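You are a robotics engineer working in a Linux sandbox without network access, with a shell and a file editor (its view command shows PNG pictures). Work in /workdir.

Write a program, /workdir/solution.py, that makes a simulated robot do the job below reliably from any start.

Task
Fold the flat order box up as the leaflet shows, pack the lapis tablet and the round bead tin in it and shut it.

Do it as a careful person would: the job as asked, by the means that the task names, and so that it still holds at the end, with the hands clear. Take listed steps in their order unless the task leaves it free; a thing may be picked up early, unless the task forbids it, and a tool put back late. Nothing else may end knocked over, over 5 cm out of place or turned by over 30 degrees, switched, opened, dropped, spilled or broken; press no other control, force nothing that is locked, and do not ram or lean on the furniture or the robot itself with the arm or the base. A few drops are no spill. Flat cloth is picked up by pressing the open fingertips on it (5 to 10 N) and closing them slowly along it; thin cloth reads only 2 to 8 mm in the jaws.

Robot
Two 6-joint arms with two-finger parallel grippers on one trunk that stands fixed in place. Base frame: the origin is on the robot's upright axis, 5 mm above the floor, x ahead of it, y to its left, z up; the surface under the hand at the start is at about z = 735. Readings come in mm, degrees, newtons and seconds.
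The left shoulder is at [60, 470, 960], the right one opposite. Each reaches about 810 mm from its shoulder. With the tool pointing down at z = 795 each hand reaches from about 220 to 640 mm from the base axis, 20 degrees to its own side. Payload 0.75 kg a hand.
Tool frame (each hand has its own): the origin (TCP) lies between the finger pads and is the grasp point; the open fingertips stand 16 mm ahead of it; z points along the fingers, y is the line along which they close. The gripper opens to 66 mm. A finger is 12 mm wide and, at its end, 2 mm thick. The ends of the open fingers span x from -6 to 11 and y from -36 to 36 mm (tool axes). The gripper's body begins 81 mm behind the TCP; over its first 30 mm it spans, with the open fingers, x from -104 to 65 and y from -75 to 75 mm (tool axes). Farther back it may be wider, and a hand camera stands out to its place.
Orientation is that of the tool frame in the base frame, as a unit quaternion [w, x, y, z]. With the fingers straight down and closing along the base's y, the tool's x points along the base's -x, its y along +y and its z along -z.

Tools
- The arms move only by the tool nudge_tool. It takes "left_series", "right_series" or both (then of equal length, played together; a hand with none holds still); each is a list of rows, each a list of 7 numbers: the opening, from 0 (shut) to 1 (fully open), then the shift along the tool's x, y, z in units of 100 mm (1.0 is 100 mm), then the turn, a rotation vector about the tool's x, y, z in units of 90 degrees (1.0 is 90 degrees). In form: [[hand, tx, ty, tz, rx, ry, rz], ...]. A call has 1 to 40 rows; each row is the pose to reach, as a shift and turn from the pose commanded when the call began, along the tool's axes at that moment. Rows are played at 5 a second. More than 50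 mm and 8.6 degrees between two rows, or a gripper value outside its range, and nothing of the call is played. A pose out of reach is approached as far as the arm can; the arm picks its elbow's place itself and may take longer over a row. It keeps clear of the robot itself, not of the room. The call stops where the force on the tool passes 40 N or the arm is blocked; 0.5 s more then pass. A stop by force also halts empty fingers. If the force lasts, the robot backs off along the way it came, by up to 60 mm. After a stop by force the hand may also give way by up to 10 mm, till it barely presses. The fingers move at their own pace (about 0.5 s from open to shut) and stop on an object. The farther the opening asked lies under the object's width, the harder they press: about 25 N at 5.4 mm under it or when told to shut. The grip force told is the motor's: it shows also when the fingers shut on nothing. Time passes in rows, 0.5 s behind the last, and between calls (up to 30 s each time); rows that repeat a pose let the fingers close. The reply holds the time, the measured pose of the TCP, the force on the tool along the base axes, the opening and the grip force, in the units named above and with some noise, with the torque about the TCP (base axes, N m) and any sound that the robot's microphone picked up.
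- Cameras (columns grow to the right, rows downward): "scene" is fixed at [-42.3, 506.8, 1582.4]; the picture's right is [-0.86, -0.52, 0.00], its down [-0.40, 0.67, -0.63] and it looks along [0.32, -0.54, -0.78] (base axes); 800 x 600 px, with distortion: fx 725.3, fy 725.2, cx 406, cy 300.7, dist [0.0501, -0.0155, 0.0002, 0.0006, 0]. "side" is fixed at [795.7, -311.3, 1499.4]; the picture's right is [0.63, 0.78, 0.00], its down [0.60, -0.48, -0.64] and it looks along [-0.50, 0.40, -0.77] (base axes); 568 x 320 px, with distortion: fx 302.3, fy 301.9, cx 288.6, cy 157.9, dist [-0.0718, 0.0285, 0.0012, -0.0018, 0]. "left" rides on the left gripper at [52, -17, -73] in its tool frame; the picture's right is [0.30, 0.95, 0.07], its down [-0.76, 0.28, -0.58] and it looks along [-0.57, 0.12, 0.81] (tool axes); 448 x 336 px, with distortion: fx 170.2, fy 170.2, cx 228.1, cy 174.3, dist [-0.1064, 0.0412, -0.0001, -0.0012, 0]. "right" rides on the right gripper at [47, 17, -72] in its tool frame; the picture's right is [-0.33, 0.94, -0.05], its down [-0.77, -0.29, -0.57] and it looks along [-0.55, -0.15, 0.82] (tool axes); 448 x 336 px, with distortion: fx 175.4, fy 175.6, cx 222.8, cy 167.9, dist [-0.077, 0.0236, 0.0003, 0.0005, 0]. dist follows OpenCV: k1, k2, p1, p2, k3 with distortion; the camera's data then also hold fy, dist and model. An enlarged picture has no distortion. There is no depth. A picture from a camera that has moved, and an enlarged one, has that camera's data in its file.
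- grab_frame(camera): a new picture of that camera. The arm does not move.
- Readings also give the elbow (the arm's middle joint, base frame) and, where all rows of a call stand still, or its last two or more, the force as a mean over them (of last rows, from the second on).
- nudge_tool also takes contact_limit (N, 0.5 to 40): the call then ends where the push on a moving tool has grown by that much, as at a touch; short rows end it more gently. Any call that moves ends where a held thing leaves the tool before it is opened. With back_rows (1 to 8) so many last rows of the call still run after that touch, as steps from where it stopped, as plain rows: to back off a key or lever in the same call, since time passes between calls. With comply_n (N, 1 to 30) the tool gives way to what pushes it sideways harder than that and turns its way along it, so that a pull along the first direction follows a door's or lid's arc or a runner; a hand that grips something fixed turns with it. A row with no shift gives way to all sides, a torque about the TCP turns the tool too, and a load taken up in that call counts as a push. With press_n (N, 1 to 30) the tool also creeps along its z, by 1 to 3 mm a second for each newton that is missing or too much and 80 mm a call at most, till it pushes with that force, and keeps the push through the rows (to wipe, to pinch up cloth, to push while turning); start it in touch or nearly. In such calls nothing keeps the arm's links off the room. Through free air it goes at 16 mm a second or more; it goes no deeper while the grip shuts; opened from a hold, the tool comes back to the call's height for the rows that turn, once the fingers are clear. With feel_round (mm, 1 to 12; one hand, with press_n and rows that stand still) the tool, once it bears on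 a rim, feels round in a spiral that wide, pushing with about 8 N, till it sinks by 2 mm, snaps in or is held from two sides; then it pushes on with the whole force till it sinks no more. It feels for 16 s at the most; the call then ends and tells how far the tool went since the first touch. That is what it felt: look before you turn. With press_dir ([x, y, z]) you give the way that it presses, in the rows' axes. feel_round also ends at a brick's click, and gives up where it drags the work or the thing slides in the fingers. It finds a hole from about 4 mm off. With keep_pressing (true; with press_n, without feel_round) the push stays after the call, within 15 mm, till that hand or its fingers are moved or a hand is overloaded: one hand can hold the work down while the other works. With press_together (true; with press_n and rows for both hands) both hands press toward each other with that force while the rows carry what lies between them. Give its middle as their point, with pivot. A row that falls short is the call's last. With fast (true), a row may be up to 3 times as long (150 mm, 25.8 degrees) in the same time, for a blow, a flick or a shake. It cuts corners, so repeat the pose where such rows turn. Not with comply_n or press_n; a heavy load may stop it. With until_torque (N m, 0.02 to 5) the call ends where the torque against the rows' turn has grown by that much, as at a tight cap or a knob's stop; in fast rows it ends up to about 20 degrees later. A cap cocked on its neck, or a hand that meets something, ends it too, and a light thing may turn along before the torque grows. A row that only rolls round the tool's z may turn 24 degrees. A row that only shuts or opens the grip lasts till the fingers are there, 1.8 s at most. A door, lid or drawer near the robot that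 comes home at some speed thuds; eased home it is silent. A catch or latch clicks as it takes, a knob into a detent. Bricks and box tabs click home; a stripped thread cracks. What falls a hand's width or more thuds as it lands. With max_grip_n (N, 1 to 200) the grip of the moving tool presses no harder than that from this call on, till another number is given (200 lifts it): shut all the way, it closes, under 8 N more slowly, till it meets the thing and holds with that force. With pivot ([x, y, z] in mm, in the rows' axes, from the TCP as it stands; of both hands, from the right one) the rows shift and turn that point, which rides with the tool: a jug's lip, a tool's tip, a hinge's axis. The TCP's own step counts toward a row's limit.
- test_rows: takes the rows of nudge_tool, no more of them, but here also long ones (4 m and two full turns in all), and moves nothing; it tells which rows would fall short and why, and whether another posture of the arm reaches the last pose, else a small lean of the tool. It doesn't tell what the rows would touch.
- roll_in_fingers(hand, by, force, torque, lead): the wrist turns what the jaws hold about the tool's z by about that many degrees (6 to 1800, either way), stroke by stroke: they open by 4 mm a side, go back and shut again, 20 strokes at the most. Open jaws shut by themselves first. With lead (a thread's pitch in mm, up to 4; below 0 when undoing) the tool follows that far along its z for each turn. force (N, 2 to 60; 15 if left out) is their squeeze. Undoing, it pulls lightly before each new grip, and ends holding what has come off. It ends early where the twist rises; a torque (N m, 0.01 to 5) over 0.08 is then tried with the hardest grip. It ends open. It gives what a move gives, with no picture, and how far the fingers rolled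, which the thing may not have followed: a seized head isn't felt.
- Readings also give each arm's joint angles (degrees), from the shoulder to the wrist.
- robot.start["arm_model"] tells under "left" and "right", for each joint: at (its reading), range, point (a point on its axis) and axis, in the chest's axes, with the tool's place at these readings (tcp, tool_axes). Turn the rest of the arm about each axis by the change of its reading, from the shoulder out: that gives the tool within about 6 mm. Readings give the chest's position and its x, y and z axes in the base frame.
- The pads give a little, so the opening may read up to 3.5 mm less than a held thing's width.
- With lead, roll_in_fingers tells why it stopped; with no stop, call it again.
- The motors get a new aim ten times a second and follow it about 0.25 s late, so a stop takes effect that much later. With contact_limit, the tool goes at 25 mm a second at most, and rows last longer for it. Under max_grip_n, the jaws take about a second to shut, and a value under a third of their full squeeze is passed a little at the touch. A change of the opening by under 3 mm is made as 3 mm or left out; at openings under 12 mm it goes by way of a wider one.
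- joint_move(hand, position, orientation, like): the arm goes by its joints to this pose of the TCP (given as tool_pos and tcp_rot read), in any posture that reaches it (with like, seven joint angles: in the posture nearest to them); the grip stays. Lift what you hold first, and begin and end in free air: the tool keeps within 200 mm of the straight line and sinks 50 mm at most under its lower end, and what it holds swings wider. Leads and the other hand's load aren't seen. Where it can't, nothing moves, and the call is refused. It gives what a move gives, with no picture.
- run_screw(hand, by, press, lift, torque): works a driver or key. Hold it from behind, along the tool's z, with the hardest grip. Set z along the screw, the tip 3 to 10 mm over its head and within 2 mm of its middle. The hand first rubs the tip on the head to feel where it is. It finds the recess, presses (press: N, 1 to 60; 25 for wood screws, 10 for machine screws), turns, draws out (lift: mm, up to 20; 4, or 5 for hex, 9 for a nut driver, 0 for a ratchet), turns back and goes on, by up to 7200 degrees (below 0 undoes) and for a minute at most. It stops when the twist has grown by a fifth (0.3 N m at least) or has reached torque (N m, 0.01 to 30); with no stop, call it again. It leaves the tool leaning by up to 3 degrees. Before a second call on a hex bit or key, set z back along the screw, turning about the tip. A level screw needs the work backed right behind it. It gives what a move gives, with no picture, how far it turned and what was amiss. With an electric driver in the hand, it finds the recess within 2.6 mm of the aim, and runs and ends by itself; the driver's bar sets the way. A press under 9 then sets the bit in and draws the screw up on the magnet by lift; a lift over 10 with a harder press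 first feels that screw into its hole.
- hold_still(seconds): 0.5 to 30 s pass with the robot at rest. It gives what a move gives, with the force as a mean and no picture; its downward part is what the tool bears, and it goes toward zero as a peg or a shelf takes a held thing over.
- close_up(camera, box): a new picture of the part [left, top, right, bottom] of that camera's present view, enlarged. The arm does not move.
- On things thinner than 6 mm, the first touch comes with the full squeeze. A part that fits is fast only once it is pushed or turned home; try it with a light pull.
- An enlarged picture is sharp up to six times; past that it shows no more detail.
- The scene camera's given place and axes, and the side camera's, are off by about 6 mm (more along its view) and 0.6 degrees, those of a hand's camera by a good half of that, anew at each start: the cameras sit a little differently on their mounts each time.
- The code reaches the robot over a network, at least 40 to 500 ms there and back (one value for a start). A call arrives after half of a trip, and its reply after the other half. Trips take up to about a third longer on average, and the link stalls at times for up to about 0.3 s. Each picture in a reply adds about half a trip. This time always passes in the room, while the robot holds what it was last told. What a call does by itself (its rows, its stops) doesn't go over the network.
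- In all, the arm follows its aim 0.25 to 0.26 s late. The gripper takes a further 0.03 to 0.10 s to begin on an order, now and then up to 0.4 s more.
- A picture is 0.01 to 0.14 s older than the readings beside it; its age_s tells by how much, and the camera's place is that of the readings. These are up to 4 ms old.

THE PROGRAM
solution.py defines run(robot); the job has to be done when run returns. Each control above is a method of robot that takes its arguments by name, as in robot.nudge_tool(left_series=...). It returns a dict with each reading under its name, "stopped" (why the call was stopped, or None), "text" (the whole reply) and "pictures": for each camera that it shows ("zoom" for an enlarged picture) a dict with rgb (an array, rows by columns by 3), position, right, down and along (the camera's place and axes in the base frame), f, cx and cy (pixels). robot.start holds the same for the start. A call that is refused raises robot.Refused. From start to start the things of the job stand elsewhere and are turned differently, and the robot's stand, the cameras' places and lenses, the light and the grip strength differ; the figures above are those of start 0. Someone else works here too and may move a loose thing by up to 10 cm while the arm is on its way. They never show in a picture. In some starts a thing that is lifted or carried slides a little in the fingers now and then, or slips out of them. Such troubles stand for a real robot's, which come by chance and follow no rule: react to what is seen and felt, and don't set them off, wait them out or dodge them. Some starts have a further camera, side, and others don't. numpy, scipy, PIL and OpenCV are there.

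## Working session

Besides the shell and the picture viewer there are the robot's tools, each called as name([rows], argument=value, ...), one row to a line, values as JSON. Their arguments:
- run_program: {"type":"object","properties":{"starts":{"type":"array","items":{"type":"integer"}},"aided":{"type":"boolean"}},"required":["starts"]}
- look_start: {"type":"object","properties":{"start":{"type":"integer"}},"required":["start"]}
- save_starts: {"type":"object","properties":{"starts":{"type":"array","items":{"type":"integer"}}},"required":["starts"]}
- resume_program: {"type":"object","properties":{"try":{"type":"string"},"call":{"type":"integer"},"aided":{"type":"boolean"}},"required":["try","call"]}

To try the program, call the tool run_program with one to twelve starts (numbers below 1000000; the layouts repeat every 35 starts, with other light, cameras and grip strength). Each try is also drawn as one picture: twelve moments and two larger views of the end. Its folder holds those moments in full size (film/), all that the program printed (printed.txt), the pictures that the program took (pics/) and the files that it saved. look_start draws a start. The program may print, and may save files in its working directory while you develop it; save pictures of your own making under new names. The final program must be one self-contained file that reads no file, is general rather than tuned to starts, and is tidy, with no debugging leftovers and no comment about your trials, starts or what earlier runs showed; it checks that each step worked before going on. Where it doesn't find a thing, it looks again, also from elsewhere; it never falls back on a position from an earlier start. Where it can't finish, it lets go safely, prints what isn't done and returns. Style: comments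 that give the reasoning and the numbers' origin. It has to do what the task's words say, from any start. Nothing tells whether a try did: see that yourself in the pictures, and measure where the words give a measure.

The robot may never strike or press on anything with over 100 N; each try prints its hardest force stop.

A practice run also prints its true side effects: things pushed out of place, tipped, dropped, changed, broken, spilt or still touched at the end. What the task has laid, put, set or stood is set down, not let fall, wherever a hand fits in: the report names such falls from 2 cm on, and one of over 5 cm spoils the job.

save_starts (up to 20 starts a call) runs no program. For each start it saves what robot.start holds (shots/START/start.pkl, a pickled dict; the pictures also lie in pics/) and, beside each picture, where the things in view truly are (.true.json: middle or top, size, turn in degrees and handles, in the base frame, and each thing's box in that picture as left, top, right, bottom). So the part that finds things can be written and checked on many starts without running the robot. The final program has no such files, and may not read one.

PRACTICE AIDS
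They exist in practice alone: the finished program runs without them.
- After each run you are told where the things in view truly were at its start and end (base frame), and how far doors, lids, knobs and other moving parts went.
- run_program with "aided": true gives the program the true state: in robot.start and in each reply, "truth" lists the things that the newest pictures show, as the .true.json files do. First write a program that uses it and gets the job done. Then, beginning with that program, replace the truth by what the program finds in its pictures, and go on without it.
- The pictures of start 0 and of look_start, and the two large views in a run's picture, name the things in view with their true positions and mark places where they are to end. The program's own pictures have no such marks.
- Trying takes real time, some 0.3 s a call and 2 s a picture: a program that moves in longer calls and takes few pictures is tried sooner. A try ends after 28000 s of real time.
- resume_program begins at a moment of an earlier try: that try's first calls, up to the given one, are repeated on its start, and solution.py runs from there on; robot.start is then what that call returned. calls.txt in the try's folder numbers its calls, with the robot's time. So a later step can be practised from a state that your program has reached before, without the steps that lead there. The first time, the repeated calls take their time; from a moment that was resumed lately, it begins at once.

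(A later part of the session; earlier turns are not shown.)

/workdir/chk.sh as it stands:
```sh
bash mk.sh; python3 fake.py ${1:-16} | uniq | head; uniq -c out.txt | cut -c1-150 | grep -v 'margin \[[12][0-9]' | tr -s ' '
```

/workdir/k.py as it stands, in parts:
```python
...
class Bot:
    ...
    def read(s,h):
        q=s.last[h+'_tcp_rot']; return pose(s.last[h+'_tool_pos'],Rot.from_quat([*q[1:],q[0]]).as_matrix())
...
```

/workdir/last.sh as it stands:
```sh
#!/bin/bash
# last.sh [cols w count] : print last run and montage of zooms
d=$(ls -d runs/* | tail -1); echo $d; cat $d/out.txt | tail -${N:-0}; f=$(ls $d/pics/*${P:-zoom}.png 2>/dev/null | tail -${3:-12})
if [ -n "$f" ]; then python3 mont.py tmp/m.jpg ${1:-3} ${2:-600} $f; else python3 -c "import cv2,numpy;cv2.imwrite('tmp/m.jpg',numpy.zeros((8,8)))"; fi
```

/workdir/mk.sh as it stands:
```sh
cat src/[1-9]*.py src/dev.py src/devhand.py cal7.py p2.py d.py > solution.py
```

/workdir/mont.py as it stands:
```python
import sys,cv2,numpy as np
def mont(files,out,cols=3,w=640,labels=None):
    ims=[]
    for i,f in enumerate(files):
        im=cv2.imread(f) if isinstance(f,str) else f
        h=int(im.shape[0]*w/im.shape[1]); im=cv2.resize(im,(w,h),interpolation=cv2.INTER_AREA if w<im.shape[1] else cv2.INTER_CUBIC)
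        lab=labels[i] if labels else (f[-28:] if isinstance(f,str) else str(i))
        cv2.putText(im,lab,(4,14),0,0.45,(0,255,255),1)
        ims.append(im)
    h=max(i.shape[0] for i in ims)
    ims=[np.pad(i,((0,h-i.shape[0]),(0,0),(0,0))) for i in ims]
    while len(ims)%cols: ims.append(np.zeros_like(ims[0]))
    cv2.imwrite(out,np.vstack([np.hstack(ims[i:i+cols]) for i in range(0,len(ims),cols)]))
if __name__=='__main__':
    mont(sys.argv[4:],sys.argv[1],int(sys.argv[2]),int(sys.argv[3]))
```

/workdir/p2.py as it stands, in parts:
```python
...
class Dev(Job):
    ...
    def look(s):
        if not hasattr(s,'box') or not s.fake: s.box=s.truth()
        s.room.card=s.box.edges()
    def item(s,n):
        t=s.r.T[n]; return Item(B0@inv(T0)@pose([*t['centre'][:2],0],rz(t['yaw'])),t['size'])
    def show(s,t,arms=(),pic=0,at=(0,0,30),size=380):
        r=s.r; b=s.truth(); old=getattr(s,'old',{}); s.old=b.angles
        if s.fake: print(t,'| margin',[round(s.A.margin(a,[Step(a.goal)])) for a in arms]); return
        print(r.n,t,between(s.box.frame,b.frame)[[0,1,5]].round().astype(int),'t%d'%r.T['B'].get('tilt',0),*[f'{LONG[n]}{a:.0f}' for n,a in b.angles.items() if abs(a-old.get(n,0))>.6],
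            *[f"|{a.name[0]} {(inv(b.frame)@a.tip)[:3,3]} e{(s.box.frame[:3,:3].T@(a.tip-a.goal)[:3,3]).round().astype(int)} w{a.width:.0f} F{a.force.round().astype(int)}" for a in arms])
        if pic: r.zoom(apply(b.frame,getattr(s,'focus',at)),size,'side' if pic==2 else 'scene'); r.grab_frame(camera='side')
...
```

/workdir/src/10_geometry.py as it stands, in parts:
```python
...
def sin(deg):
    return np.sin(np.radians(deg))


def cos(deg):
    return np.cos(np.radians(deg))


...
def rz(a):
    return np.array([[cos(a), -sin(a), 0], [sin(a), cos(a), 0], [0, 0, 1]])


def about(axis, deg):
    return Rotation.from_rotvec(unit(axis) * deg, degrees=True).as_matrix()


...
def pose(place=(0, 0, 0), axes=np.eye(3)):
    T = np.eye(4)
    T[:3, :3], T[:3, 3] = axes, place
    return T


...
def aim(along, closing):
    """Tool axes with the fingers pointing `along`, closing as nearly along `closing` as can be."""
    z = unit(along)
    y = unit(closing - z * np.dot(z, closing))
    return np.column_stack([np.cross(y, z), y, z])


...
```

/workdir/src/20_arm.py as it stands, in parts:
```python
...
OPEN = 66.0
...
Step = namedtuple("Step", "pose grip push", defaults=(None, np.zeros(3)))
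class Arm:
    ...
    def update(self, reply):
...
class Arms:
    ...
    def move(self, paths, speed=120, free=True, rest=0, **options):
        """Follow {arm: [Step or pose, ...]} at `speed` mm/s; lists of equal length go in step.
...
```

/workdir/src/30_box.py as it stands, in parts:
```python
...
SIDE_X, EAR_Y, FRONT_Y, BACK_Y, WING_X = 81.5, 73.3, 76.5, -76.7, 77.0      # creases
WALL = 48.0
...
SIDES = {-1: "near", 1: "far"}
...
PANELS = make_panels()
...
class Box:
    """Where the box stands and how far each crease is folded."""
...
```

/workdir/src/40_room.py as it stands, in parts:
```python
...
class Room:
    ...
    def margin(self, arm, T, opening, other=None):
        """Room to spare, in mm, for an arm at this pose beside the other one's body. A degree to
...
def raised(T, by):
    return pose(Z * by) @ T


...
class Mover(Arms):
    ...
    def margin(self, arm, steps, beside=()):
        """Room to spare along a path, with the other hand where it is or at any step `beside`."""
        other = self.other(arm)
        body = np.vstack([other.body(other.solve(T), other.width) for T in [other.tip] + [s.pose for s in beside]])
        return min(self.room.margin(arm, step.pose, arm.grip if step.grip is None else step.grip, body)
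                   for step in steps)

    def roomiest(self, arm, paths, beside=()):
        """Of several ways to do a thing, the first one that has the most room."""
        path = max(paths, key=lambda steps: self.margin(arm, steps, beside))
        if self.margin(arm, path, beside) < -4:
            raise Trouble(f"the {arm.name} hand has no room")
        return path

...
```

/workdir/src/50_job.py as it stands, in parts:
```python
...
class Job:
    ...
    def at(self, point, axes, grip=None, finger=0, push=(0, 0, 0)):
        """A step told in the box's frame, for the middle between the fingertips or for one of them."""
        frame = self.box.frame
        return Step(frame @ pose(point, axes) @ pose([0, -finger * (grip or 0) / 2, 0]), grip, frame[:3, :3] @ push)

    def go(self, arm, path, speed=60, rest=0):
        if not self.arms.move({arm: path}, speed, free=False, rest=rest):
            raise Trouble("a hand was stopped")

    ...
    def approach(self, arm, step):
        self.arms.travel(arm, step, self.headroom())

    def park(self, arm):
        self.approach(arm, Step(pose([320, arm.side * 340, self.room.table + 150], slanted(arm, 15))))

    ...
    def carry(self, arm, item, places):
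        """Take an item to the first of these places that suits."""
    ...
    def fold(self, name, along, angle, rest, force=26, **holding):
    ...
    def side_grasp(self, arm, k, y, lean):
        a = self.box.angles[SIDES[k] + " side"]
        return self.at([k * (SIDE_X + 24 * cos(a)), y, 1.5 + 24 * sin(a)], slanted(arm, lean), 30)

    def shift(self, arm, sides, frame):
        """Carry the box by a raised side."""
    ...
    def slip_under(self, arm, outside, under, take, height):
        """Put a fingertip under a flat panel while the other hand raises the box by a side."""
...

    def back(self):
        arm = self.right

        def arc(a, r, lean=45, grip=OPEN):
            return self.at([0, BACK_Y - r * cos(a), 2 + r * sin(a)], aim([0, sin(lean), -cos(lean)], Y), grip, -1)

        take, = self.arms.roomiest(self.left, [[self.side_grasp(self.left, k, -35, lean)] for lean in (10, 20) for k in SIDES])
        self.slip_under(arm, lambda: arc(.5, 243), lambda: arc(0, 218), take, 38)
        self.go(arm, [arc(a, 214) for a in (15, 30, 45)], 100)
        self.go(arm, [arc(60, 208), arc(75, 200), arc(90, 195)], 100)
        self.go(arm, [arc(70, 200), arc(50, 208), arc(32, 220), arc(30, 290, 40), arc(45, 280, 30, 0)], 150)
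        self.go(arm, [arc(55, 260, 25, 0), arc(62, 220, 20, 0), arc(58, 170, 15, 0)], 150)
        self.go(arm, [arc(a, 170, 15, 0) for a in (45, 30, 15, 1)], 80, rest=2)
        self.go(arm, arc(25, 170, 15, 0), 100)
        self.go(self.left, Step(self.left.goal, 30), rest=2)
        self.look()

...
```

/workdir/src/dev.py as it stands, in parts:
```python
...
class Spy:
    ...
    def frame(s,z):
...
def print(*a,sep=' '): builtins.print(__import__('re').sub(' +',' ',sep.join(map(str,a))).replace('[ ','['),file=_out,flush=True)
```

```bash
cd /workdir && N=100 bash last.sh 3 520 9
```

```text
runs/054_start16
10 hold [0 -4 0] t12 Rs90 Ls89 Rf90 Rb87 Lb83 F89 T87 I92 Bk12 Rw95 Lw1 Fl102 |l [-11.5 -181.1 5.1] e[-1 0 1] w0 F[3 -6 22]
14 fold [0 0 0] t12 |r [83.6 -205.7 7.5] e[-1 -1 1] w66 F[14 -2 4]
15 fold [0 -1 0] t12 Lw34 |r [77.8 -205.3 29.1] e[-3 -1 4] w66 F[21 0 1]
16 fold [0 -1 0] t12 Lw14 |r [94.2 -204.8 16.7] e[-1 -1 0] w66 F[-11 -6 2]
17 fold [0 -1 0] t12 |r [82.6 -203.3 9.2] e[-1 1 1] w66 F[10 6 -2]
18 fold [0 -1 0] t12 Lw37 |r [81.2 -203.4 22.8] e[1 1 6] w55 F[17 8 -3]
19 fold [0 0 0] t12 Lw172 |r [37.2 -203.8 10.4] e[-9 1 -7] w15 F[4 4 9]
20 fold [0 0 0] t12 Lw101 |r [72.3 -205. 71.6] e[-1 -1 1] w50 F[-2 -1 -4]
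27 [0 4 0] t0 Bk13
32 shut [0 0 0] t0 Lf90 |l [0.1 73.5 52.8] e[0 1 -1] w0 F[1 -1 11]
40 shut [0 0 0] t0 Bk8 Lid-1 Fl97 |r [0.9 -231.2 30.5] e[1 0 -1] w66 F[-5 -4 3]
43 shut [0 0 0] t0 Bk82 Lid11 |r [0.9 -55.6 185.8] e[1 -2 1] w66 F[-8 -8 -1]
46 shut [0 0 0] t0 Rb89 Lb90 Bk90 Lid18 |r [2.6 -17.8 175.5] e[3 -1 1] w66 F[-9 -10 -1]
49 shut [0 0 0] t0 Lid34 |r [2.9 7.6 163.1] e[3 -1 1] w66 F[-8 -12 -1]
52 shut [0 0 0] t0 Lid43 |r [3. 20.7 152.3] e[3 -2 3] w66 F[-9 -13 1]
55 shut [0 0 0] t0 Lid55 |r [0.2 18.3 119.7] e[0 -1 0] w22 F[3 4 2]
58 shut [0 0 0] t0 Lid61 |r [-0.1 18.8 103.9] e[0 0 3] w0 F[2 2 3]
61 shut [0 0 0] t0 |l [-1.2 108.2 69.8] e[-1 -2 0] w0 F[5 -3 -4]
64 shut [1 2 0] t0 Lid68 |r [0.9 22.7 90.5] e[2 0 4] w0 F[-8 -11 2]
67 shut [1 3 0] t0 Lid76 |r [0.9 26.7 76.1] e[2 0 4] w0 F[-8 -11 2]
70 shut [1 3 0] t0 Lid89 |r [0.2 28.8 53.3] e[1 1 3] w0 F[-9 -11 4]
73 shut [1 3 0] t0 Lid92 |r [-1. 26.4 47.2] e[0 -2 -3] w0 F[0 0 8]
 # 76 nudge_tool None right hand out of reach, approached as far as the arm can: row 5 (row 5: joint 2 at its end (1 is at the shoulder); short by 10.0 mm and 1.0 degrees)
76 shut [1 3 0] t0 |r [-1. 26. 47.] e[0 0 0] w0 F[12 15 23]
 File "solution.py", line 1191, in steps
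 j.film=('shut',); j.focus=(0,0,70); j.shut(); j.park(L); j.park(R); j.show('',pic=1)
 File "solution.py", line 1048, in shut
 self.go(arm, step(WALL, 180, 108, 0, 45), 30, rest=25)
 File "solution.py", line 839, in go
 raise Trouble("a hand was stopped")
<run_path>.Trouble: a hand was stopped
```

View /workdir/tmp/m.jpg

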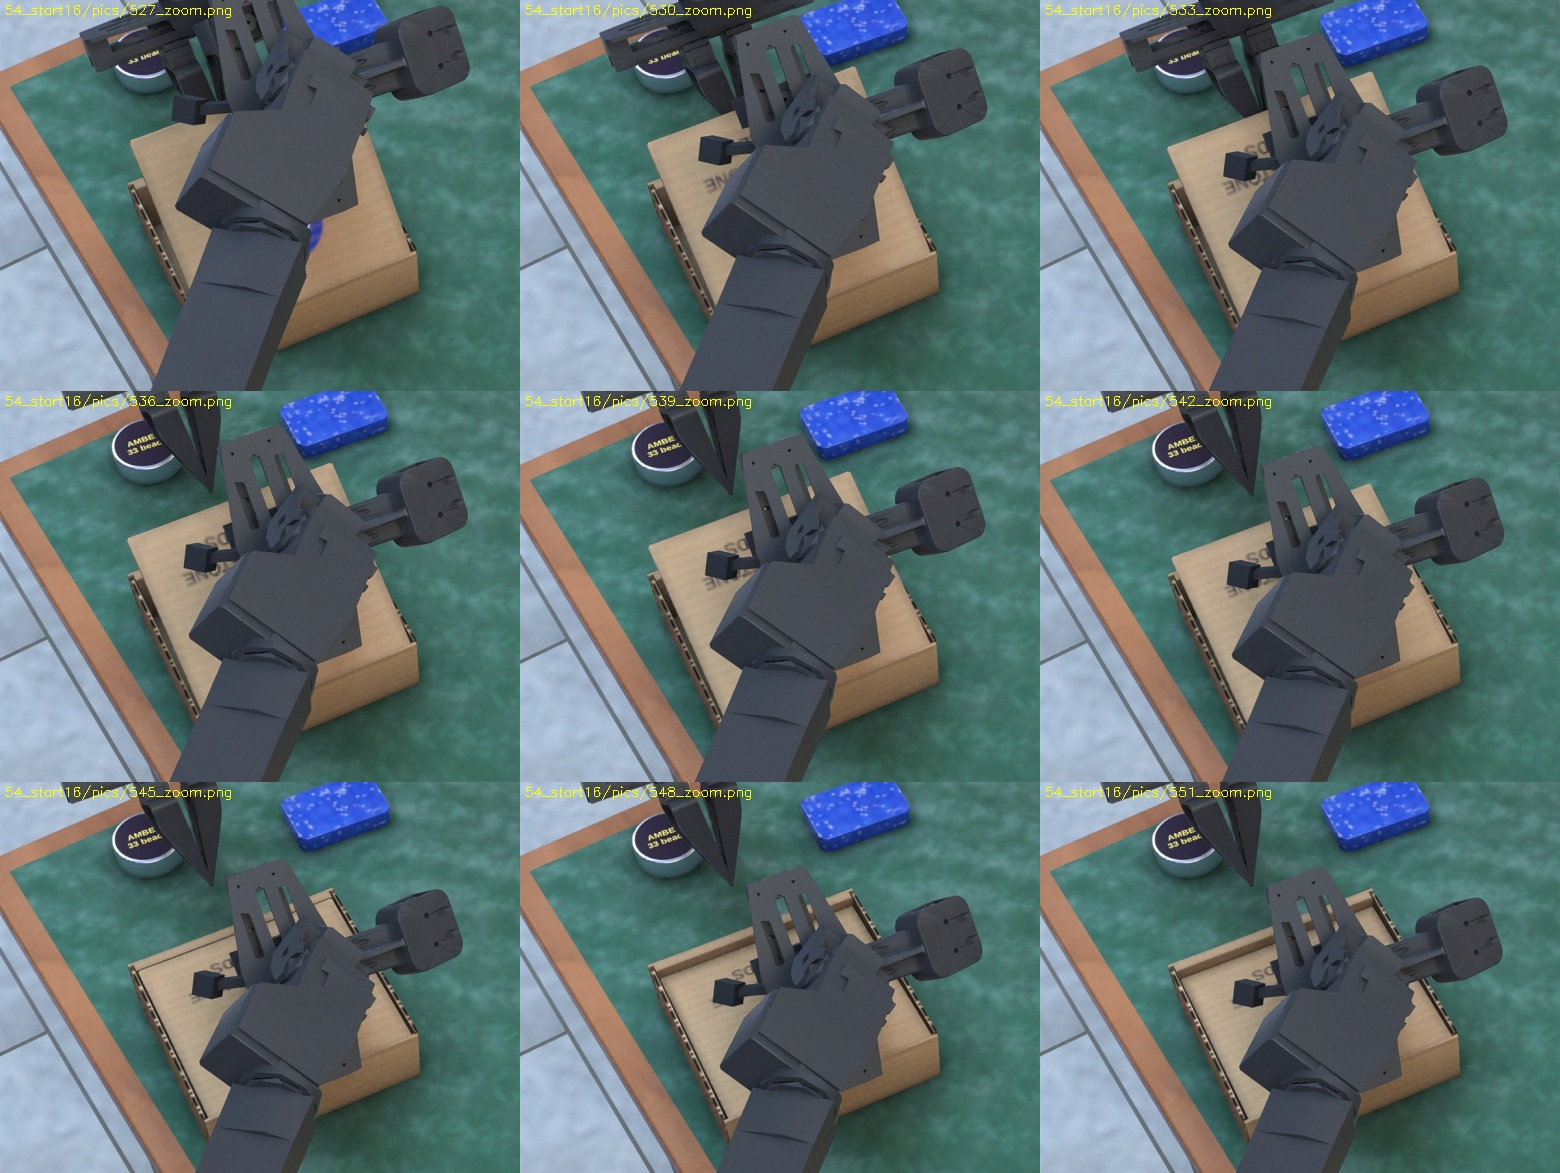

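```bash
cd /workdir && tail -3 runs/054*/calls.txt | cut -c1-100; cat > d.py <<'E'
def steps(j,L,R):
    T=R.tip
    for h in (3,8,15,30,50,80):
        j.go(R,raised(T,h),30,rest=3); j.r.grab_frame(camera='side'); j.show('',[R])
    j.park(L); j.park(R); j.show('',pic=1)
    j.r.hold_still(seconds=20); j.show('',pic=2); j.show('')
    print(j.r.T)
E
bash mk.sh
```

```text
486 736.9 s nudge_tool
487 737.0 s close_up
488 737.3 s grab_frame
```

resume_program(try="054_start16", call=486, aided=true)

```text
start 16: the program ran to its end; ended at 787 s after 28 calls; force stops 0; side effects: none; picture: runs/055_start16/film.png
truly, at the start (base frame, mm): flat order box middle [427.0, -49.0, 750.0], turned 161.0 degrees; lapis tablet middle [497.0, 169.0, 757.0], turned -121.0 degrees; flat order box inside top [426.0, -51.0, 752.0], turned 161.0 degrees; round bead tin middle [468.0, 249.0, 758.0], turned -21.0 degrees; flat order box right front ear middle [361.0, 82.0, 750.0], turned to -0.0 degrees (shut 90.0, open 0.0); flat order box inner wall middle [478.0, 97.0, 750.0], turned to -0.0 degrees (shut 90.0, open 0.0); flat order box wall top middle [469.0, 72.0, 750.0], turned to -0.0 degrees (shut 90.0, open 0.0); flat order box front wall middle [460.0, 46.0, 750.0], turned to -0.0 degrees (shut 90.0, open 0.0); flat order box right back ear middle [294.0, -109.0, 750.0], turned to 0.0 degrees (shut 90.0, open 0.0); flat order box right side middle [327.0, -14.0, 750.0], turned to -0.0 degrees (shut 90.0, open 0.0); flat order box back wall middle [393.0, -144.0, 750.0], turned to -0.0 degrees (shut 90.0, open 0.0); flat order box right lid wing middle [270.0, -206.0, 750.0], turned to 0.0 degrees (shut 90.0, open 0.0); flat order box lid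 middle [361.0, -234.0, 750.0], turned to -0.0 degrees (shut 90.0, open 0.0); flat order box left front ear middle [560.0, 12.0, 750.0], turned to -0.0 degrees (shut 90.0, open 0.0); flat order box left back ear middle [493.0, -179.0, 750.0], turned to 0.0 degrees (shut 90.0, open 0.0); flat order box left side middle [526.0, -84.0, 750.0], turned to -0.0 degrees (shut 90.0, open 0.0)
truly, at the end (base frame, mm): flat order box middle [412.0, 124.0, 750.0], turned -179.0 degrees; lapis tablet middle [542.0, 313.0, 757.0], turned -1.0 degrees; flat order box inside top [412.0, 122.0, 752.0], turned -179.0 degrees; round bead tin middle [389.0, 346.0, 758.0], turned 0.0 degrees; flat order box wall top middle [411.0, 197.0, 798.0], turned to 86.9 degrees (shut 90.0, open 0.0); flat order box front wall middle [411.0, 200.0, 774.0], turned to 89.4 degrees (shut 90.0, open 0.0); flat order box inner wall middle [411.0, 193.0, 775.0], turned to 92.3 degrees (shut 90.0, open 0.0); flat order box right side middle [331.0, 123.0, 774.0], turned to 90.5 degrees (shut 90.0, open 0.0); flat order box lid flap middle [413.0, 86.0, 913.0], turned to 96.3 degrees (shut 90.0, open 0.0); flat order box right lid wing middle [337.0, 60.0, 852.0], turned to 94.8 degrees (shut 90.0, open 0.0); flat order box left side middle [494.0, 125.0, 774.0], turned to 89.6 degrees (shut 90.0, open 0.0); flat order box lid middle [413.0, 43.0, 855.0], turned to 57.9 degrees (shut 90.0, open 0.0); flat order box right back ear middle [359.0, 49.0, 774.0], turned to 87.6 degrees (shut 90.0, open 0.0); flat order box left lid wing middle [487.0, 62.0, 852.0], turned to 100.4 degrees (shut 90.0, open 0.0); flat order box back wall middle [413.0, 32.0, 769.0], turned to 52.7 degrees (shut 90.0, open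 0.0); flat order box left back ear middle [468.0, 50.0, 774.0], turned to 86.9 degrees (shut 90.0, open 0.0)
truly, parts that move: flat order box right front ear turns from 90 (shut) to 0 (open) degrees: -0 at the start, -0 to 89.6 on the way, 89.6 at the end; flat order box inner wall turns from 90 (shut) to 0 (open) degrees: -0 at the start, -0 to 92.3 on the way, 92.3 at the end; flat order box wall top turns from 90 (shut) to 0 (open) degrees: -0 at the start, -0 to 86.9 on the way, 86.9 at the end; flat order box front wall turns from 90 (shut) to 0 (open) degrees: -0 at the start, -0 to 89.5 on the way, 89.4 at the end; flat order box right back ear turns from 90 (shut) to 0 (open) degrees: 0 at the start, 0 to 90 on the way, 87.6 at the end; flat order box right side turns from 90 (shut) to 0 (open) degrees: -0 at the start, -0 to 90.5 on the way, 90.5 at the end; flat order box back wall turns from 90 (shut) to 0 (open) degrees: -0 at the start, -0 to 90.5 on the way, 52.7 at the end; flat order box right lid wing turns from 90 (shut) to 0 (open) degrees: 0 at the start, 0 to 94.9 on the way, 94.8 at the end
```

```bash
cd /workdir && N=100 bash last.sh 2 600 2 | cut -c1-2500
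```

```text
runs/055_start16
 # 0 start None right hand out of reach, approached as far as the arm can: row 5 (row 5: joint 2 at its end (1 is at the shoulder); short by 10.0 mm and 1.0 degrees)
3 steps [0 0 0] t0 Rs90 Ls90 Rb90 Lb90 F89 T87 I92 Bk89 Lid94 Rw95 Lw100 Fl97 |r [-4.9 20.3 47.5] e[-4 -6 -2] w0 F[9 12 8]
4 [0 0 0] t0 |r [-4.9 20.3 47.5] e[-4 -6 -2] w0 F[9 12 8]
5 steps [0 0 0] t0 |r [-4.9 20.2 47.4] e[-4 -6 -7] w0 F[0 2 10]
6 [0 0 0] t0 |r [-4.9 20.2 47.4] e[-4 -6 -7] w0 F[0 2 10]
7 steps [-1 -1 0] t0 |r [-5. 19.1 47.6] e[-5 -8 -14] w0 F[-6 -8 4]
8 [-1 -1 0] t0 |r [-5. 19.1 47.6] e[-5 -8 -14] w0 F[-6 -8 4]
9 steps [-1 -2 0] t0 Lid90 |r [-4.7 19.6 54.7] e[-5 -8 -22] w0 F[-4 -5 2]
10 [-1 -2 0] t0 |r [-4.7 19.6 54.7] e[-5 -8 -22] w0 F[-4 -5 2]
11 steps [-1 -2 0] t0 Bk87 |r [-7.5 17. 55. ] e[-8 -11 -42] w0 F[-3 -4 -3]
12 [-1 -2 0] t0 |r [-7.5 17. 55. ] e[-8 -11 -42] w0 F[-3 -4 -3]
13 steps [-1 -1 0] t0 Bk86 Lid78 |r [-6.5 17.8 79.6] e[-6 -9 -47] w0 F[-2 -2 -3]
14 [-1 -1 0] t0 |r [-6.5 17.8 79.6] e[-6 -9 -47] w0 F[-2 -2 -3]
23 [0 2 0] t0 Rb88 Lb87 Bk53 Lid58
26 [0 2 0] t0 Rf90
28 [0 2 0] t0
{'Rs': {'name': 'flat order box right side', 'centre': [331.0, 123.0, 774.0], 'moves': 'turns', 'axis': [-0.01, 1.0, 0.0], 'pivot': [331.0, 123.0, 750.0], 'now': 90.5, 'shut_open': [90.0, 0.0]}, 'Ls': {'name': 'flat order box left side', 'centre': [494.0, 125.0, 774.0], 'moves': 'turns', 'axis': [0.01, -1.0, 0.0], 'pivot': [494.0, 125.0, 750.0], 'now': 89.6, 'shut_open': [90.0, 0.0]}, 'Rf': {'name': 'flat order box right front ear', 'centre': [359.0, 196.0, 774.0], 'handles': [[382.0, 197.0, 770.0]], 'moves': 'turns', 'axis': [-0.01, 0.0, -1.0], 'pivot': [330.0, 196.0, 775.0], 'now': 89.6, 'shut_open': [90.0, 0.0]}, 'Lf': {'now': 0}, 'Rb': {'name': 'flat order box right back ear',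 'centre': [359.0, 49.0, 774.0], 'handles': [[379.0, 48.0, 770.0]], 'moves': 'turns', 'axis': [0.01, 0.0, 1.0], 'pivot': [332.0, 50.0, 775.0], 'now': 87.6, 'shut_open': [90.0, 0.0]}, 'Lb': {'name': 'flat order box left back ear', 'centre': [468.0, 50.0, 774.0], 'handles': [[447.0, 48.0, 765.0]], 'moves': 'turns', 'axis': [-0.01, 0.0, -1.0], 'pivot': [495.0, 51.0, 775.0], 'now': 86.9, 'shut_open': [90.0, 0.0]}, 'F': {'name': 'flat order box front wall', 'centre': [411.0, 200.0, 774.0], 'moves': 'turns', 'axis': [1.0, 0.01, 0.0], 'pivot': [411.0, 200.0, 750.0], 'now': 89.4, 'shut_open': [90.0, 0.0]}, 'T': {'name': 'flat order box wall top', 'centre': [411.0, 197.0, 798.0], 'moves': 'turns', 'axis': [1.0, 0.01, 0.0], 'pivot': [411.0, 201.0, 798.0], 'now': 86.9, 'shut_open': [90.0, 0.0]}, 'I': {'name': 'flat order box inner wall', 'centre': [411.0, 193.0, 775.0], 'handles': [[411.0, 193.0, 759.0]], 'moves': 'turns', 'axis': [1.0, 0.01, 0.0], 'pivot': [411.0, 194.0, 799.0], 'now': 92.3, 'shut_open': [90.0, 0.0]}, 'Bk': {'name': 'flat order box back wall', 'centre': [413.0, 32.0, 769.0], 'moves': 'turns', 'axis': [-1.0, -0.01, 0.0], 'pivot': [413.0, 47.0, 750.0], 'now': 52.7, 'shut_open': [90.0, 0.0]}, 'Lid': {'name': 'flat order box lid', 'centre': [413.0, 43.0, 855.0], 'moves': 'turns', 'axis': [-1.0, -0.01, 0.0], 'pivot': [413.0, 18.0, 788.0], 'now': 57.9, 'shut_open': [90.0, 0.0]}, 'Rw': {'name': 'flat order box right lid wing', 'centre': [337.0, 60.0, 852.0], 'handles': [[338.0, 77.0, 857.0]], 'moves': 'turns', 'axis': [0.0, -0.35, -0.94], 'pivot': [336.0, 42.0, 856.0], 'now': 94.8, 'shut_open': [90.0, 0.0]}, 'Lw': {'name': 'flat order box left lid wing', 'centre': [487.0, 62.0, 852.0], 'handles': [[484.0, 78.0, 858.0]], 'moves': 'turns', 'axis': [0.0, 0.35, 0.94], 'pivot':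 [490.0,
```

View /workdir/tmp/m.jpg

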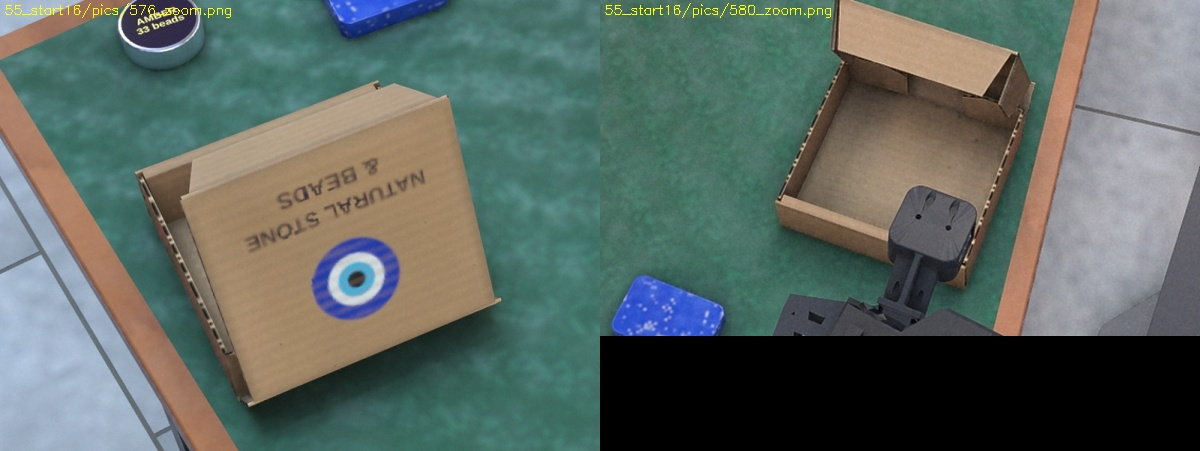

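```bash
cd /workdir && python3 - <<'E'
s=open('src/50_job.py').read()
a=s.index('    def back(self)')
s=s[:a]+'''    def behind(self, x, a, r, lean=45, grip=OPEN):
        """A step for the right hand's lower finger, on an arc about the back wall's crease."""
        return self.at([x, BACK_Y - r * cos(a), 2 + r * sin(a)], aim([0, sin(lean), -cos(lean)], Y), grip, -1)

    def rising(self, x, length):
        return [self.behind(x, a, length - depth, lean) for a, depth, lean in
                ((15, 14, 55), (30, 14, 64), (45, 20, 64), (60, 28, 60), (75, 32, 55), (90, 34, 50))]

    def back(self):
        arm = self.right

        def arc(*place):
            return self.behind(0, *place)

        take, = self.arms.roomiest(self.left, [[self.side_grasp(self.left, k, -35, lean)] for lean in (10, 20) for k in SIDES])
        self.slip_under(arm, lambda: arc(.5, 243), lambda: arc(0, 218), take, 38)
        for step in self.rising(0, 230):
            self.go(arm, step, 100)
        self.go(arm, [arc(70, 200), arc(50, 208), arc(32, 220), arc(30, 290, 40), arc(45, 280, 30, 0)], 150)
        self.go(arm, [arc(55, 260, 25, 0), arc(62, 220, 20, 0), arc(58, 170, 15, 0)], 150)
        self.go(arm, [arc(a, 170, 15, 0) for a in (45, 30, 15, 1)], 80, rest=2)
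        self.go(arm, arc(25, 170, 15, 0), 100)
        self.go(self.left, Step(self.left.goal, 30), rest=2)
        self.look()

    def shut(self):
        left, right = self.arms.both

        def on_lid(a, x, along, depth):
            return [x, BACK_Y + along * sin(a) + depth * cos(a), WALL + 1.5 + along * cos(a) - depth * sin(a)]

        def astride(a, x, push=0, tilt=31):
            return self.at(on_lid(a, x, 100, -2), about([0, sin(a), cos(a)], -tilt) @ slanted(right, 50), OPEN, -1, push * X)

        def on_wing(a, x, push=0):
            return self.at(on_lid(a, x, 100, 31), about([0, 1, -1], 28) @ slanted(left, 45), 0, 0, -push * X)

        def both(a, x, push, **how):
            self.arms.move({left: on_wing(a, x + 2, push), right: astride(a, 56 - x, push)}, 40, False, **how)

        stop = self.at([0, 73, 54], slanted(left, 35), 0)
        self.approach(left, stop._replace(pose=raised(stop.pose, 9)))
        self.go(left, [stop, stop._replace(push=-25 * Z)], 40)
        self.approach(right, self.behind(-40, 2, 205))
        self.go(right, self.behind(-40, 2, 178), 40)
        self.go(right, self.rising(-40, 191), 90)
        self.go(right, astride(10, -52, 0, 0), 100)
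        self.go(right, [astride(25, -52), astride(42, -52)], 70)
        self.go(left, [left.goal, self.at([20, 100, 70], slanted(left, 40)), self.at([115, 90, 80], slanted(left, 45)),
                       on_wing(42, 112)], 100)
        both(29, 108, 0)
        both(29, 92, 6)
        both(29, 82, 12)
        both(29, 74, 15, rest=2)
        both(40, 74, 15)
        both(50, 74, 15)
        both(61, 74, 15)
        both(61, 100, 0)
        self.go(left, on_wing(50, 130), 100)
        for a in (70, 80, 90):
            self.go(right, astride(a, -44, 0, 20), 40)
        self.go(right, astride(92, -44, 0, 20)._replace(push=-8 * Z), 40, rest=25)
        for a in (88, 80, 60):
            self.go(right, astride(a, -44, 0, 20), 40)
'''
open('src/50_job.py','w').write(s)
E
cat > d.py <<'E'
def steps(j,L,R):
    z=j.room.table
    if j.fake: j.box.frame=pose([412,108,z],rz(-2)); j.box.angles.update({n:90 for n in PANELS if n.split()[-1] in('side','ear','top') or n in('front wall','inner wall')}); j.park(R)
    j.back()
    if j.fake: j.box.angles['back wall']=10
    j.park(L); j.park(R); j.fold('far wing',-205,100,0,y=-185,x=-10)
    j.park(R); j.look(); j.fold('near wing',-205,100,0,y=-185,x=10)
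    j.park(R); j.look(); j.fold('flap',0,160,30,y=-150,x=0); j.park(R); j.park(L); j.show('',pic=1,at=(0,-130,30),size=500); j.look()
    j.carry(L,j.item('lapis tablet'),[j.box.frame@pose([-28,-5,3],rz(a)) for a in(90,-90)])
    j.carry(L,j.item('round bead tin'),[j.box.frame@pose([36,-5,3],rz(a)) for a in(0,180)]); j.park(L); j.show('',pic=1); j.look()
    j.film=('shut',); j.focus=(0,0,70); j.shut(); j.park(L); j.park(R); j.show('',pic=1); j.r.hold_still(seconds=20); j.show('',pic=1); j.show('')
E
python3 - <<'E'
import runpy,numpy as np
exec(open('/workdir/src/10_geometry.py').read())
class A: side=-1
class B: side=1
def slanted(arm, lean): return aim([0, -arm.side * sin(lean), -cos(lean)], arm.side * X)
print((about([0,sin(40),cos(40)],-31)@slanted(A,50)).round(2)); print((about([0,1,-1],28)@slanted(B,45)).round(2))
E
bash chk.sh
```

```text
[[ 0.   -0.86  0.52]
 [-0.64  0.39  0.66]
 [-0.77 -0.33 -0.55]]
[[ 0.    0.88 -0.47]
 [ 0.71 -0.33 -0.62]
 [-0.71 -0.33 -0.62]]
 1 File "solution.py", line 853, in hold
 1 step, = self.arms.roomiest(arm, [[self.at([x, y, 4], slanted(arm, lean, 0, turn * arm.side) @ rz(roll), 0)]
 1 for roll in (0, 45, -45, 90, -90) for lean in (36, 28, 20)
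 1 for turn in (0, 20, 40)], beside)
 1 File "solution.py", line 776, in roomiest
 1 raise Trouble(f"the {arm.name} hand has no room")
 1 <run_path>.Trouble: the left hand has no room
 1 
```

```bash
cd /workdir && sed -i 's/y=-185,x=10)/y=-185,x=30)/; s/y=-185,x=-10)/y=-185,x=-30)/' d.py && bash chk.sh
```

```text
 1 fold | margin [6]
 2 fold | margin [6]
 1 fold | margin [9]
 1 | margin []
 1 | margin []
 1 near singular right [62. 27. 97. 36. 7. -44.]
 1 near singular right [64. 28. 97. -28. 5. 22.]
 1 File "solution.py", line 838, in go
 1 if not self.arms.move({arm: path}, speed, free=False, rest=rest):
 1 File "solution.py", line 1160, in spy
 1 ok=move(paths,*a,**k); f=sys._getframe(1)
 1 File "solution.py", line 318, in move
 1 raise Trouble(f"the {arm.name} arm cannot reach {q.round()}")
 1 <run_path>.Trouble: the left arm cannot reach [-21. 76. 12. -53. 105. 74.]
 1 
```

```bash
cd /workdir && cat > wp.py <<'E'
# margins of plans at workplaces
import glob,pickle,sys
exec(''.join(open(f).read() for f in sorted(glob.glob('src/[1-9]*.py'))))
class Rb: start=pickle.load(open('shots/16/start.pkl','rb'))
j=Job(Rb); L,R=j.arms.both; j.room.table=740
np.set_printoptions(precision=1,suppress=True,linewidth=200)
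def M(arm,steps): return min(j.room.margin(arm,s.pose,s.grip or 0) for s in steps)
E
cat > w1.py <<'E'
exec(open('wp.py').read())
AMPLE=60
def on_lid(a, x, along, depth): return [x, BACK_Y + along * sin(a) + depth * cos(a), WALL + 1.5 + along * cos(a) - depth * sin(a)]
for th in(0,15,30,60,90):
  for x,y in((370,110),(412,110),(412,50),(412,0),(450,110)):
    j.box=Box(pose([x,y,740],rz(th)))
    r=[(round(M(R,[j.at(on_lid(a,xx,100,-2),about([0,sin(a),cos(a)],-31)@slanted(R,l),OPEN,-1) for a in(29,60) for xx in(-52,-18)])),l) for l in(0,10,20,30,40)]
    l=[(round(M(L,[j.at(on_lid(a,xx,100,31),about([0,cos(l),-sin(l)],t)@slanted(L,l),0) for a in(29,60) for xx in(112,70)])),l,t) for l in(30,45,60) for t in(10,20,28)]
    print(th,x,y,[v[0] for v in r],[v[0] for v in l])
E
python3 w1.py
```

```text
0 370 110 [-31, -7, 14, 5, -1] [42, 26, 8, 41, 27, 12, 34, 21, 8]
0 412 110 [-31, -31, 14, 28, 16] [26, -14, -31, 27, 9, -31, 22, 5, -15]
0 412 50 [3, 27, 41, 30, 5] [-1, -31, -31, 17, -31, -31, 14, -6, -38]
0 412 0 [32, 47, 43, 18, 0] [-31, -31, -31, -2, -31, -31, 4, -31, -37]
0 450 110 [-31, -31, 3, 21, 15] [-17, -31, -31, 11, -31, -31, 7, -25, -38]
15 370 110 [-31, 23, 17, 13, -12] [59, 47, 35, 59, 47, 37, 51, 41, 32]
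15 412 110 [-31, 14, 30, 18, -15] [46, 32, 17, 47, 35, 22, 41, 30, 19]
15 412 50 [28, 42, 34, 2, -12] [35, 17, -31, 40, 27, 13, 36, 24, 12]
15 412 0 [47, 52, 22, -9, -18] [20, -31, -31, 32, 17, -5, 30, 17, 4]
15 450 110 [-31, -16, 22, 20, -10] [32, 11, -31, 35, 20, 3, 31, 18, 4]
30 370 110 [20, 31, 28, 1, 3] [46, 60, 55, 44, 60, 56, 42, 58, 50]
30 412 110 [-31, 30, 31, 8, 10] [55, 52, 43, 49, 54, 45, 57, 49, 40]
30 412 50 [42, 43, 15, 0, 17] [54, 45, 35, 40, 49, 39, 52, 45, 36]
30 412 0 [55, 31, 5, 1, 7] [45, 34, 23, 34, 42, 33, 42, 40, 31]
30 450 110 [-31, 15, 31, 16, 17] [51, 40, 28, 53, 44, 33, 49, 40, 30]
60 370 110 [33, 38, 39, 44, 38] [-1, 20, 40, -7, 19, 41, -22, 13, 29]
60 412 110 [17, 29, 34, 35, 28] [7, 27, 46, -6, 22, 44, -7, 22, 41]
60 412 50 [38, 34, 43, 51, 41] [10, 22, 39, -17, 11, 33, -16, 19, 41]
60 412 0 [28, 29, 42, 42, 27] [16, 21, 34, -12, 2, 24, -17, 5, 41]
60 450 110 [-31, 3, 18, 20, 16] [15, 34, 52, -2, 26, 47, 2, 33, 53]
90 370 110 [25, 20, 10, -19, -31] [13, -12, -11, 24, -15, -11, -8, -20, -14]
90 412 110 [-31, -31, -31, -31, -31] [9, -16, -3, 24, -13, -22, -5, -22, -9]
90 412 50 [39, 33, 24, 10, -31] [21, -8, -19, 34, -4, -11, 14, -17, -17]
90 412 0 [52, 36, 27, 24, 17] [32, 2, -15, 42, 18, -12, 31, -2, -16]
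90 450 110 [-31, -31, -31, -31, -31] [8, -16, -3, 18, -13, -16, -2, -21, -19]
```

```bash
cd /workdir && python3 - <<'E'
s=open('src/50_job.py').read()
s=s.replace("slanted(right, 50), OPEN","slanted(right, max(20, 45 - a)), OPEN")
open('src/50_job.py','w').write(s)
s=open('d.py').read()
s=s.replace("    j.back()\n","    j.park(R); j.shift(L,(-1,1),pose([400,115,z],rz(15))); j.back()\n")
open('d.py','w').write(s)
E
bash chk.sh
```

```text
 1 File "solution.py", line 906, in fold
 1 self.approach(arm, step(length + 7, 8))
 1 File "solution.py", line 846, in approach
 1 self.arms.travel(arm, step, self.headroom())
 1 File "solution.py", line 812, in travel
 1 raise Trouble(f"the {arm.name} hand has no way through")
 1 <run_path>.Trouble: the right hand has no way through
 1 
```

```bash
cd /workdir && python3 - <<'E'
s=open('d.py').read()
s=s.replace("j.park(R); j.shift(L,(-1,1),pose([400,115,z],rz(15))); j.back()","j.back()").replace("    j.carry(L,j.item('lapis","    j.shift(L,(-1,1),pose([400,115,z],rz(15)))\n    j.carry(L,j.item('lapis")
open('d.py','w').write(s)
E
bash chk.sh
```

```text
 1 fold | margin [6]
 2 fold | margin [6]
 1 fold | margin [9]
 1 | margin []
 1 | margin []
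 3 | margin []
```

resume_program(try="052_start16", call=312, aided=true)

```text
start 16: the program ran to its end; ended at 817 s after 227 calls; force stops 0; side effects: none; picture: runs/056_start16/film.png
truly, at the start (base frame, mm): flat order box middle [427.0, -49.0, 750.0], turned 161.0 degrees; lapis tablet middle [497.0, 169.0, 757.0], turned -121.0 degrees; flat order box inside top [426.0, -51.0, 752.0], turned 161.0 degrees; round bead tin middle [468.0, 249.0, 758.0], turned -21.0 degrees; flat order box right front ear middle [361.0, 82.0, 750.0], turned to -0.0 degrees (shut 90.0, open 0.0); flat order box inner wall middle [478.0, 97.0, 750.0], turned to -0.0 degrees (shut 90.0, open 0.0); flat order box wall top middle [469.0, 72.0, 750.0], turned to -0.0 degrees (shut 90.0, open 0.0); flat order box front wall middle [460.0, 46.0, 750.0], turned to -0.0 degrees (shut 90.0, open 0.0); flat order box right back ear middle [294.0, -109.0, 750.0], turned to 0.0 degrees (shut 90.0, open 0.0); flat order box right side middle [327.0, -14.0, 750.0], turned to -0.0 degrees (shut 90.0, open 0.0); flat order box back wall middle [393.0, -144.0, 750.0], turned to -0.0 degrees (shut 90.0, open 0.0); flat order box right lid wing middle [270.0, -206.0, 750.0], turned to 0.0 degrees (shut 90.0, open 0.0); flat order box lid middle [361.0, -234.0, 750.0], turned to -0.0 degrees (shut 90.0, open 0.0); flat order box left front ear middle [560.0, 12.0, 750.0], turned to -0.0 degrees (shut 90.0, open 0.0); flat order box left back ear middle [493.0, -179.0, 750.0], turned to 0.0 degrees (shut 90.0, open 0.0); flat order box left side middle [526.0, -84.0, 750.0], turned to -0.0 degrees (shut 90.0, open 0.0)
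truly, at the end (base frame, mm): flat order box middle [394.0, 108.0, 750.0], turned -164.0 degrees; flat order box inside top [394.0, 107.0, 752.0], turned -164.0 degrees; flat order box wall top middle [373.0, 179.0, 798.0], turned to 86.9 degrees (shut 90.0, open 0.0); flat order box front wall middle [372.0, 182.0, 774.0], turned to 89.4 degrees (shut 90.0, open 0.0); flat order box inner wall middle [374.0, 175.0, 775.0], turned to 92.3 degrees (shut 90.0, open 0.0); flat order box right front ear middle [323.0, 164.0, 774.0], turned to 89.6 degrees (shut 90.0, open 0.0); flat order box lid flap middle [376.0, 168.0, 772.0], turned to 100.0 degrees (shut 90.0, open 0.0); flat order box lid middle [395.0, 104.0, 795.0], turned to 92.6 degrees (shut 90.0, open 0.0); flat order box right side middle [315.0, 85.0, 774.0], turned to 89.5 degrees (shut 90.0, open 0.0); flat order box right lid wing middle [320.0, 84.0, 776.0], turned to 87.8 degrees (shut 90.0, open 0.0); flat order box left side middle [472.0, 131.0, 774.0], turned to 89.5 degrees (shut 90.0, open 0.0); flat order box left lid wing middle [469.0, 127.0, 776.0], turned to 87.8 degrees (shut 90.0, open 0.0); flat order box back wall middle [415.0, 35.0, 774.0], turned to 90.4 degrees (shut 90.0, open 0.0); flat order box right back ear middle [362.0, 23.0, 774.0], turned to 89.8 degrees (shut 90.0, open 0.0); flat order box left back ear middle [467.0, 53.0, 774.0], turned to 89.8 degrees (shut 90.0, open 0.0)
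truly, parts that move: flat order box right front ear turns from 90 (shut) to 0 (open) degrees: -0 at the start, -0 to 89.6 on the way, 89.6 at the end; flat order box inner wall turns from 90 (shut) to 0 (open) degrees: -0 at the start, -0 to 92.3 on the way, 92.3 at the end; flat order box wall top turns from 90 (shut) to 0 (open) degrees: -0 at the start, -0 to 86.9 on the way, 86.9 at the end; flat order box front wall turns from 90 (shut) to 0 (open) degrees: -0 at the start, -0 to 89.4 on the way, 89.4 at the end; flat order box right back ear turns from 90 (shut) to 0 (open) degrees: 0 at the start, 0 to 90.1 on the way, 89.8 at the end; flat order box right side turns from 90 (shut) to 0 (open) degrees: -0 at the start, -0 to 91.6 on the way, 89.5 at the end; flat order box back wall turns from 90 (shut) to 0 (open) degrees: -0 at the start, -1.1 to 90.5 on the way, 90.4 at the end; flat order box right lid wing turns from 90 (shut) to 0 (open) degrees: 0 at the start, 0 to 115.8 on the way, 87.8 at the end
```

```bash
cd /workdir && N=100 bash last.sh 4 400 20 | cut -c1-200 | grep -v carry
```

```text
runs/056_start16
11 slip_under [1 -2 0] t0 Rs89 Ls92 Rf90 Rb87 Lb81 F89 T87 I92 |l [-81.9 -35.1 26.7] e[1 -1 1] w2 F[0 1 0]
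15 slip_under [0 0 0] t1 Bk-1 |l [-81.6 -34.9 64.4] e[1 -1 1] w2 F[-1 1 -5]
16 slip_under [0 0 0] t1 |r [1.3 -271.1 25.8] e[1 0 0] w66 F[-4 -2 3]
17 slip_under [-2 0 0] t0 Bk2 Lid2 |l [-81.8 -35.1 24.6] e[-2 -1 -1] w2 F[-1 2 14]
18 back [0 0 0] t0 Bk9 Lid9 Fl1 |r [0.6 -266. 84.4] e[1 0 0] w66 F[7 2 -4]
19 back [0 0 0] t0 Bk19 Lid14 Fl2 |r [-0.3 -249.5 138.1] e[0 0 -2] w66 F[-2 0 -4]
20 back [0 0 0] t0 Lb84 Bk33 Lid15 |r [0.4 -211.5 178.2] e[1 -1 -2] w66 F[-1 -2 -4]
21 back [0 0 0] t0 Lb86 Bk49 Lid14 |r [-0.2 -162.6 203.8] e[0 -1 -2] w66 F[-6 -5 -1]
22 back [0 2 1] t0 Lb87 Bk62 Lid13 Fl4 |r [2.3 -117.4 217.1] e[5 -6 -3] w66 F[-8 -12 0]
23 back [-2 27 13] t3 Rs92 Rb88 Lb87 Bk56 Lid21 Fl64 |r [0.6 -105.7 221.1] e[22 -20 -2] w66 F[-3 -18 3]
24 back [2 14 5] t0 Rs90 Ls89 Rb87 Lb83 Bk23 Lid5 Fl38 |r [-28.2 -288. 198.4] e[0 -1 -2] w0 F[-5 -4 -2]
25 back [3 13 5] t0 |r [-18.4 -179.6 146.2] e[0 -1 0] w0 F[-6 -6 -1]
26 back [3 12 5] t0 Bk0 Lid1 Fl37 |r [-21.5 -256.7 6.5] e[1 2 2] w0 F[2 2 2]
27 back [3 12 4] t0 Bk6 Lid2 |r [-21.4 -243. 73.4] e[-1 -1 0] w0 F[0 -2 -4]
28 back [-1 12 4] t0 |l [-85.9 -35.2 14.3] e[-4 5 -11] w30 F[0 1 -4]
42 hold [0 -2 0] t8 Lid1 |l [-29.8 -183.2 5.2] e[0 0 1] w0 F[7 -13 24]
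49 fold [0 0 0] t8 |r [84.1 -205.6 7.1] e[0 -1 0] w66 F[11 -4 5]
50 fold [0 0 0] t8 Lw28 |r [79.9 -206. 26.2] e[-2 -2 1] w66 F[22 2 -1]
51 fold [0 0 0] t8 Lw9 |r [95.6 -204. 16.3] e[0 0 0] w65 F[-11 -6 2]
52 fold [0 0 0] t8 |r [84.9 -204.5 8. ] e[1 0 0] w65 F[10 6 -3]
53 fold [0 0 0] t8 Lw32 |r [83.3 -204.3 21.6] e[3 0 5] w56 F[18 8 -3]
54 fold [0 0 0] t8 Lw105 |r [53.9 -202. 35.7] e[-5 2 2] w33 F[12 4 1]
55 fold [0 0 0] t8 Lw52 |r [72.4 -206.5 66.1] e[-1 -2 -5] w49 F[-2 -1 -4]
65 hold [0 0 0] t9 Bk8 |l [30. -185.1 5.8] e[0 0 2] w0 F[14 -15 23]
69 fold [-1 1 0] t9 |r [-82.6 -207.9 3.4] e[2 -3 -3] w66 F[-13 7 -4]
70 fold [0 2 1] t9 Rw40 |r [-75.2 -206.5 27.8] e[8 -1 3] w66 F[-14 -2 -1]
71 fold [0 2 1] t9 Rw29 |r [-96.5 -204.5 20.2] e[1 1 3] w66 F[2 1 2]
72 fold [0 2 1] t9 |r [-84.7 -204.4 7.9] e[1 1 0] w66 F[-4 -3 1]
73 fold [0 2 1] t9 Rw46 |r [-75.1 -206.4 18.1] e[7 -1 1] w54 F[-3 -1 -6]
74 fold [0 2 1] t9 Rw104 |r [-54.2 -207.3 34.4] e[6 -1 1] w33 F[-11 -4 0]
75 fold [0 2 1] t9 Rw51 |r [-74.6 -205.9 71.1] e[1 0 0] w49 F[-2 -1 -4]
87 hold [0 0 0] t10 |l [-0.3 -149.9 3.3] e[0 0 -1] w0 F[1 -5 22]
94 fold [0 0 0] t10 |r [0.4 -275.2 8.7] e[0 -2 -1] w66 F[-5 -4 3]
95 fold [0 0 0] t10 Fl42 |r [-1.3 -263.6 20.4] e[-1 7 3] w54 F[-2 -2 -5]
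96 fold [0 1 0] t10 Fl170 |r [-4.2 -233.8 8.9] e[-4 4 -5] w13 F[-5 -3 4]
97 fold [0 1 0] t10 Fl100 |r [0.5 -264.2 69.8] e[1 0 -2] w50 F[-2 0 -4]
108 [0 3 0] t0 Lid3
114 shift [0 0 0] t0 Lf90 |l [-81.8 -0.5 26.3] e[-1 0 1] w2 F[-4 3 2]
115 shift [-9 -7 11] t0 |l [-81.5 -0.7 25.7] e[1 1 0] w2 F[-4 6 4]
116 shift [-9 -7 11] t0 |l [-81.9 -1.6 24. ] e[0 0 -2] w30 F[-4 4 1]
153 [-2 0 0] t0
161 shut [0 0 0] t0 |l [0.8 74.2 52.9] e[1 1 -1] w0 F[0 1 11]
167 shut [0 0 0] t0 Bk8 Fl99 |r [-42.9 -231.4 31. ] e[-2 0 -1] w66 F[-6 -2 2]
170 shut [0 0 0] t0 Bk79 Lid16 |r [-40.8 -56. 182.9] e[-1 -1 -1] w66 F[-5 -8 0]
173 shut [0 0 0] t0 Rb89 Lb89 Bk88 |r [-84. -61.3 149.5] e[1 0 1] w66 F[6 6 0]
176 shut [0 0 0] t0 Rb90 Bk90 Lid42 |r [-80.3 -0.7 113.9] e[0 -2 0] w66 F[-3 -10 1]
179 shut [0 0 0] t0 Lb90 Lid42 |l [113.3 14.5 103. ] e[1 1 0] w0 F[-9 2 1]
190 shut [-6 -1 3] t0 Lid59 Rw87 Lw87 Fl100 |l [136.6 15.8 90.1] e[0 1 0] w0 F[-9 3 1]
193 shut [-6 -1 3] t0 Lid68 |r [-67.5 24.9 77.6] e[0 0 3] w66 F[-5 -10 2]
196 shut [-6 -1 3] t0 Lid78 |r [-66.3 28.3 62.4] e[1 1 5] w66 F[1 1 4]
199 shut [-6 -1 3] t0 Lid88 |r [-66.8 29. 44.6] e[1 1 4] w66 F[0 3 4]
202 shut [-6 -1 3] t0 Lid92 |r [-67.7 27.3 36.4] e[0 0 0] w66 F[1 3 7]
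205 shut [-6 -1 3] t0 |r [-68.7 29. 45.9] e[-1 1 2] w66 F[2 4 -3]
208 shut [-6 -1 3] t0 |r [-69.5 27.4 56.5] e[-2 -1 -1] w66 F[-1 -1 -4]
211 shut [-6 -1 3] t0 |r [-67.9 19.9 94.3] e[0 1 3] w66 F[0 2 -3]
222 [-6 -1 3] t0
225 [-6 -1 3] t0
227 [-6 -1 3] t0
```

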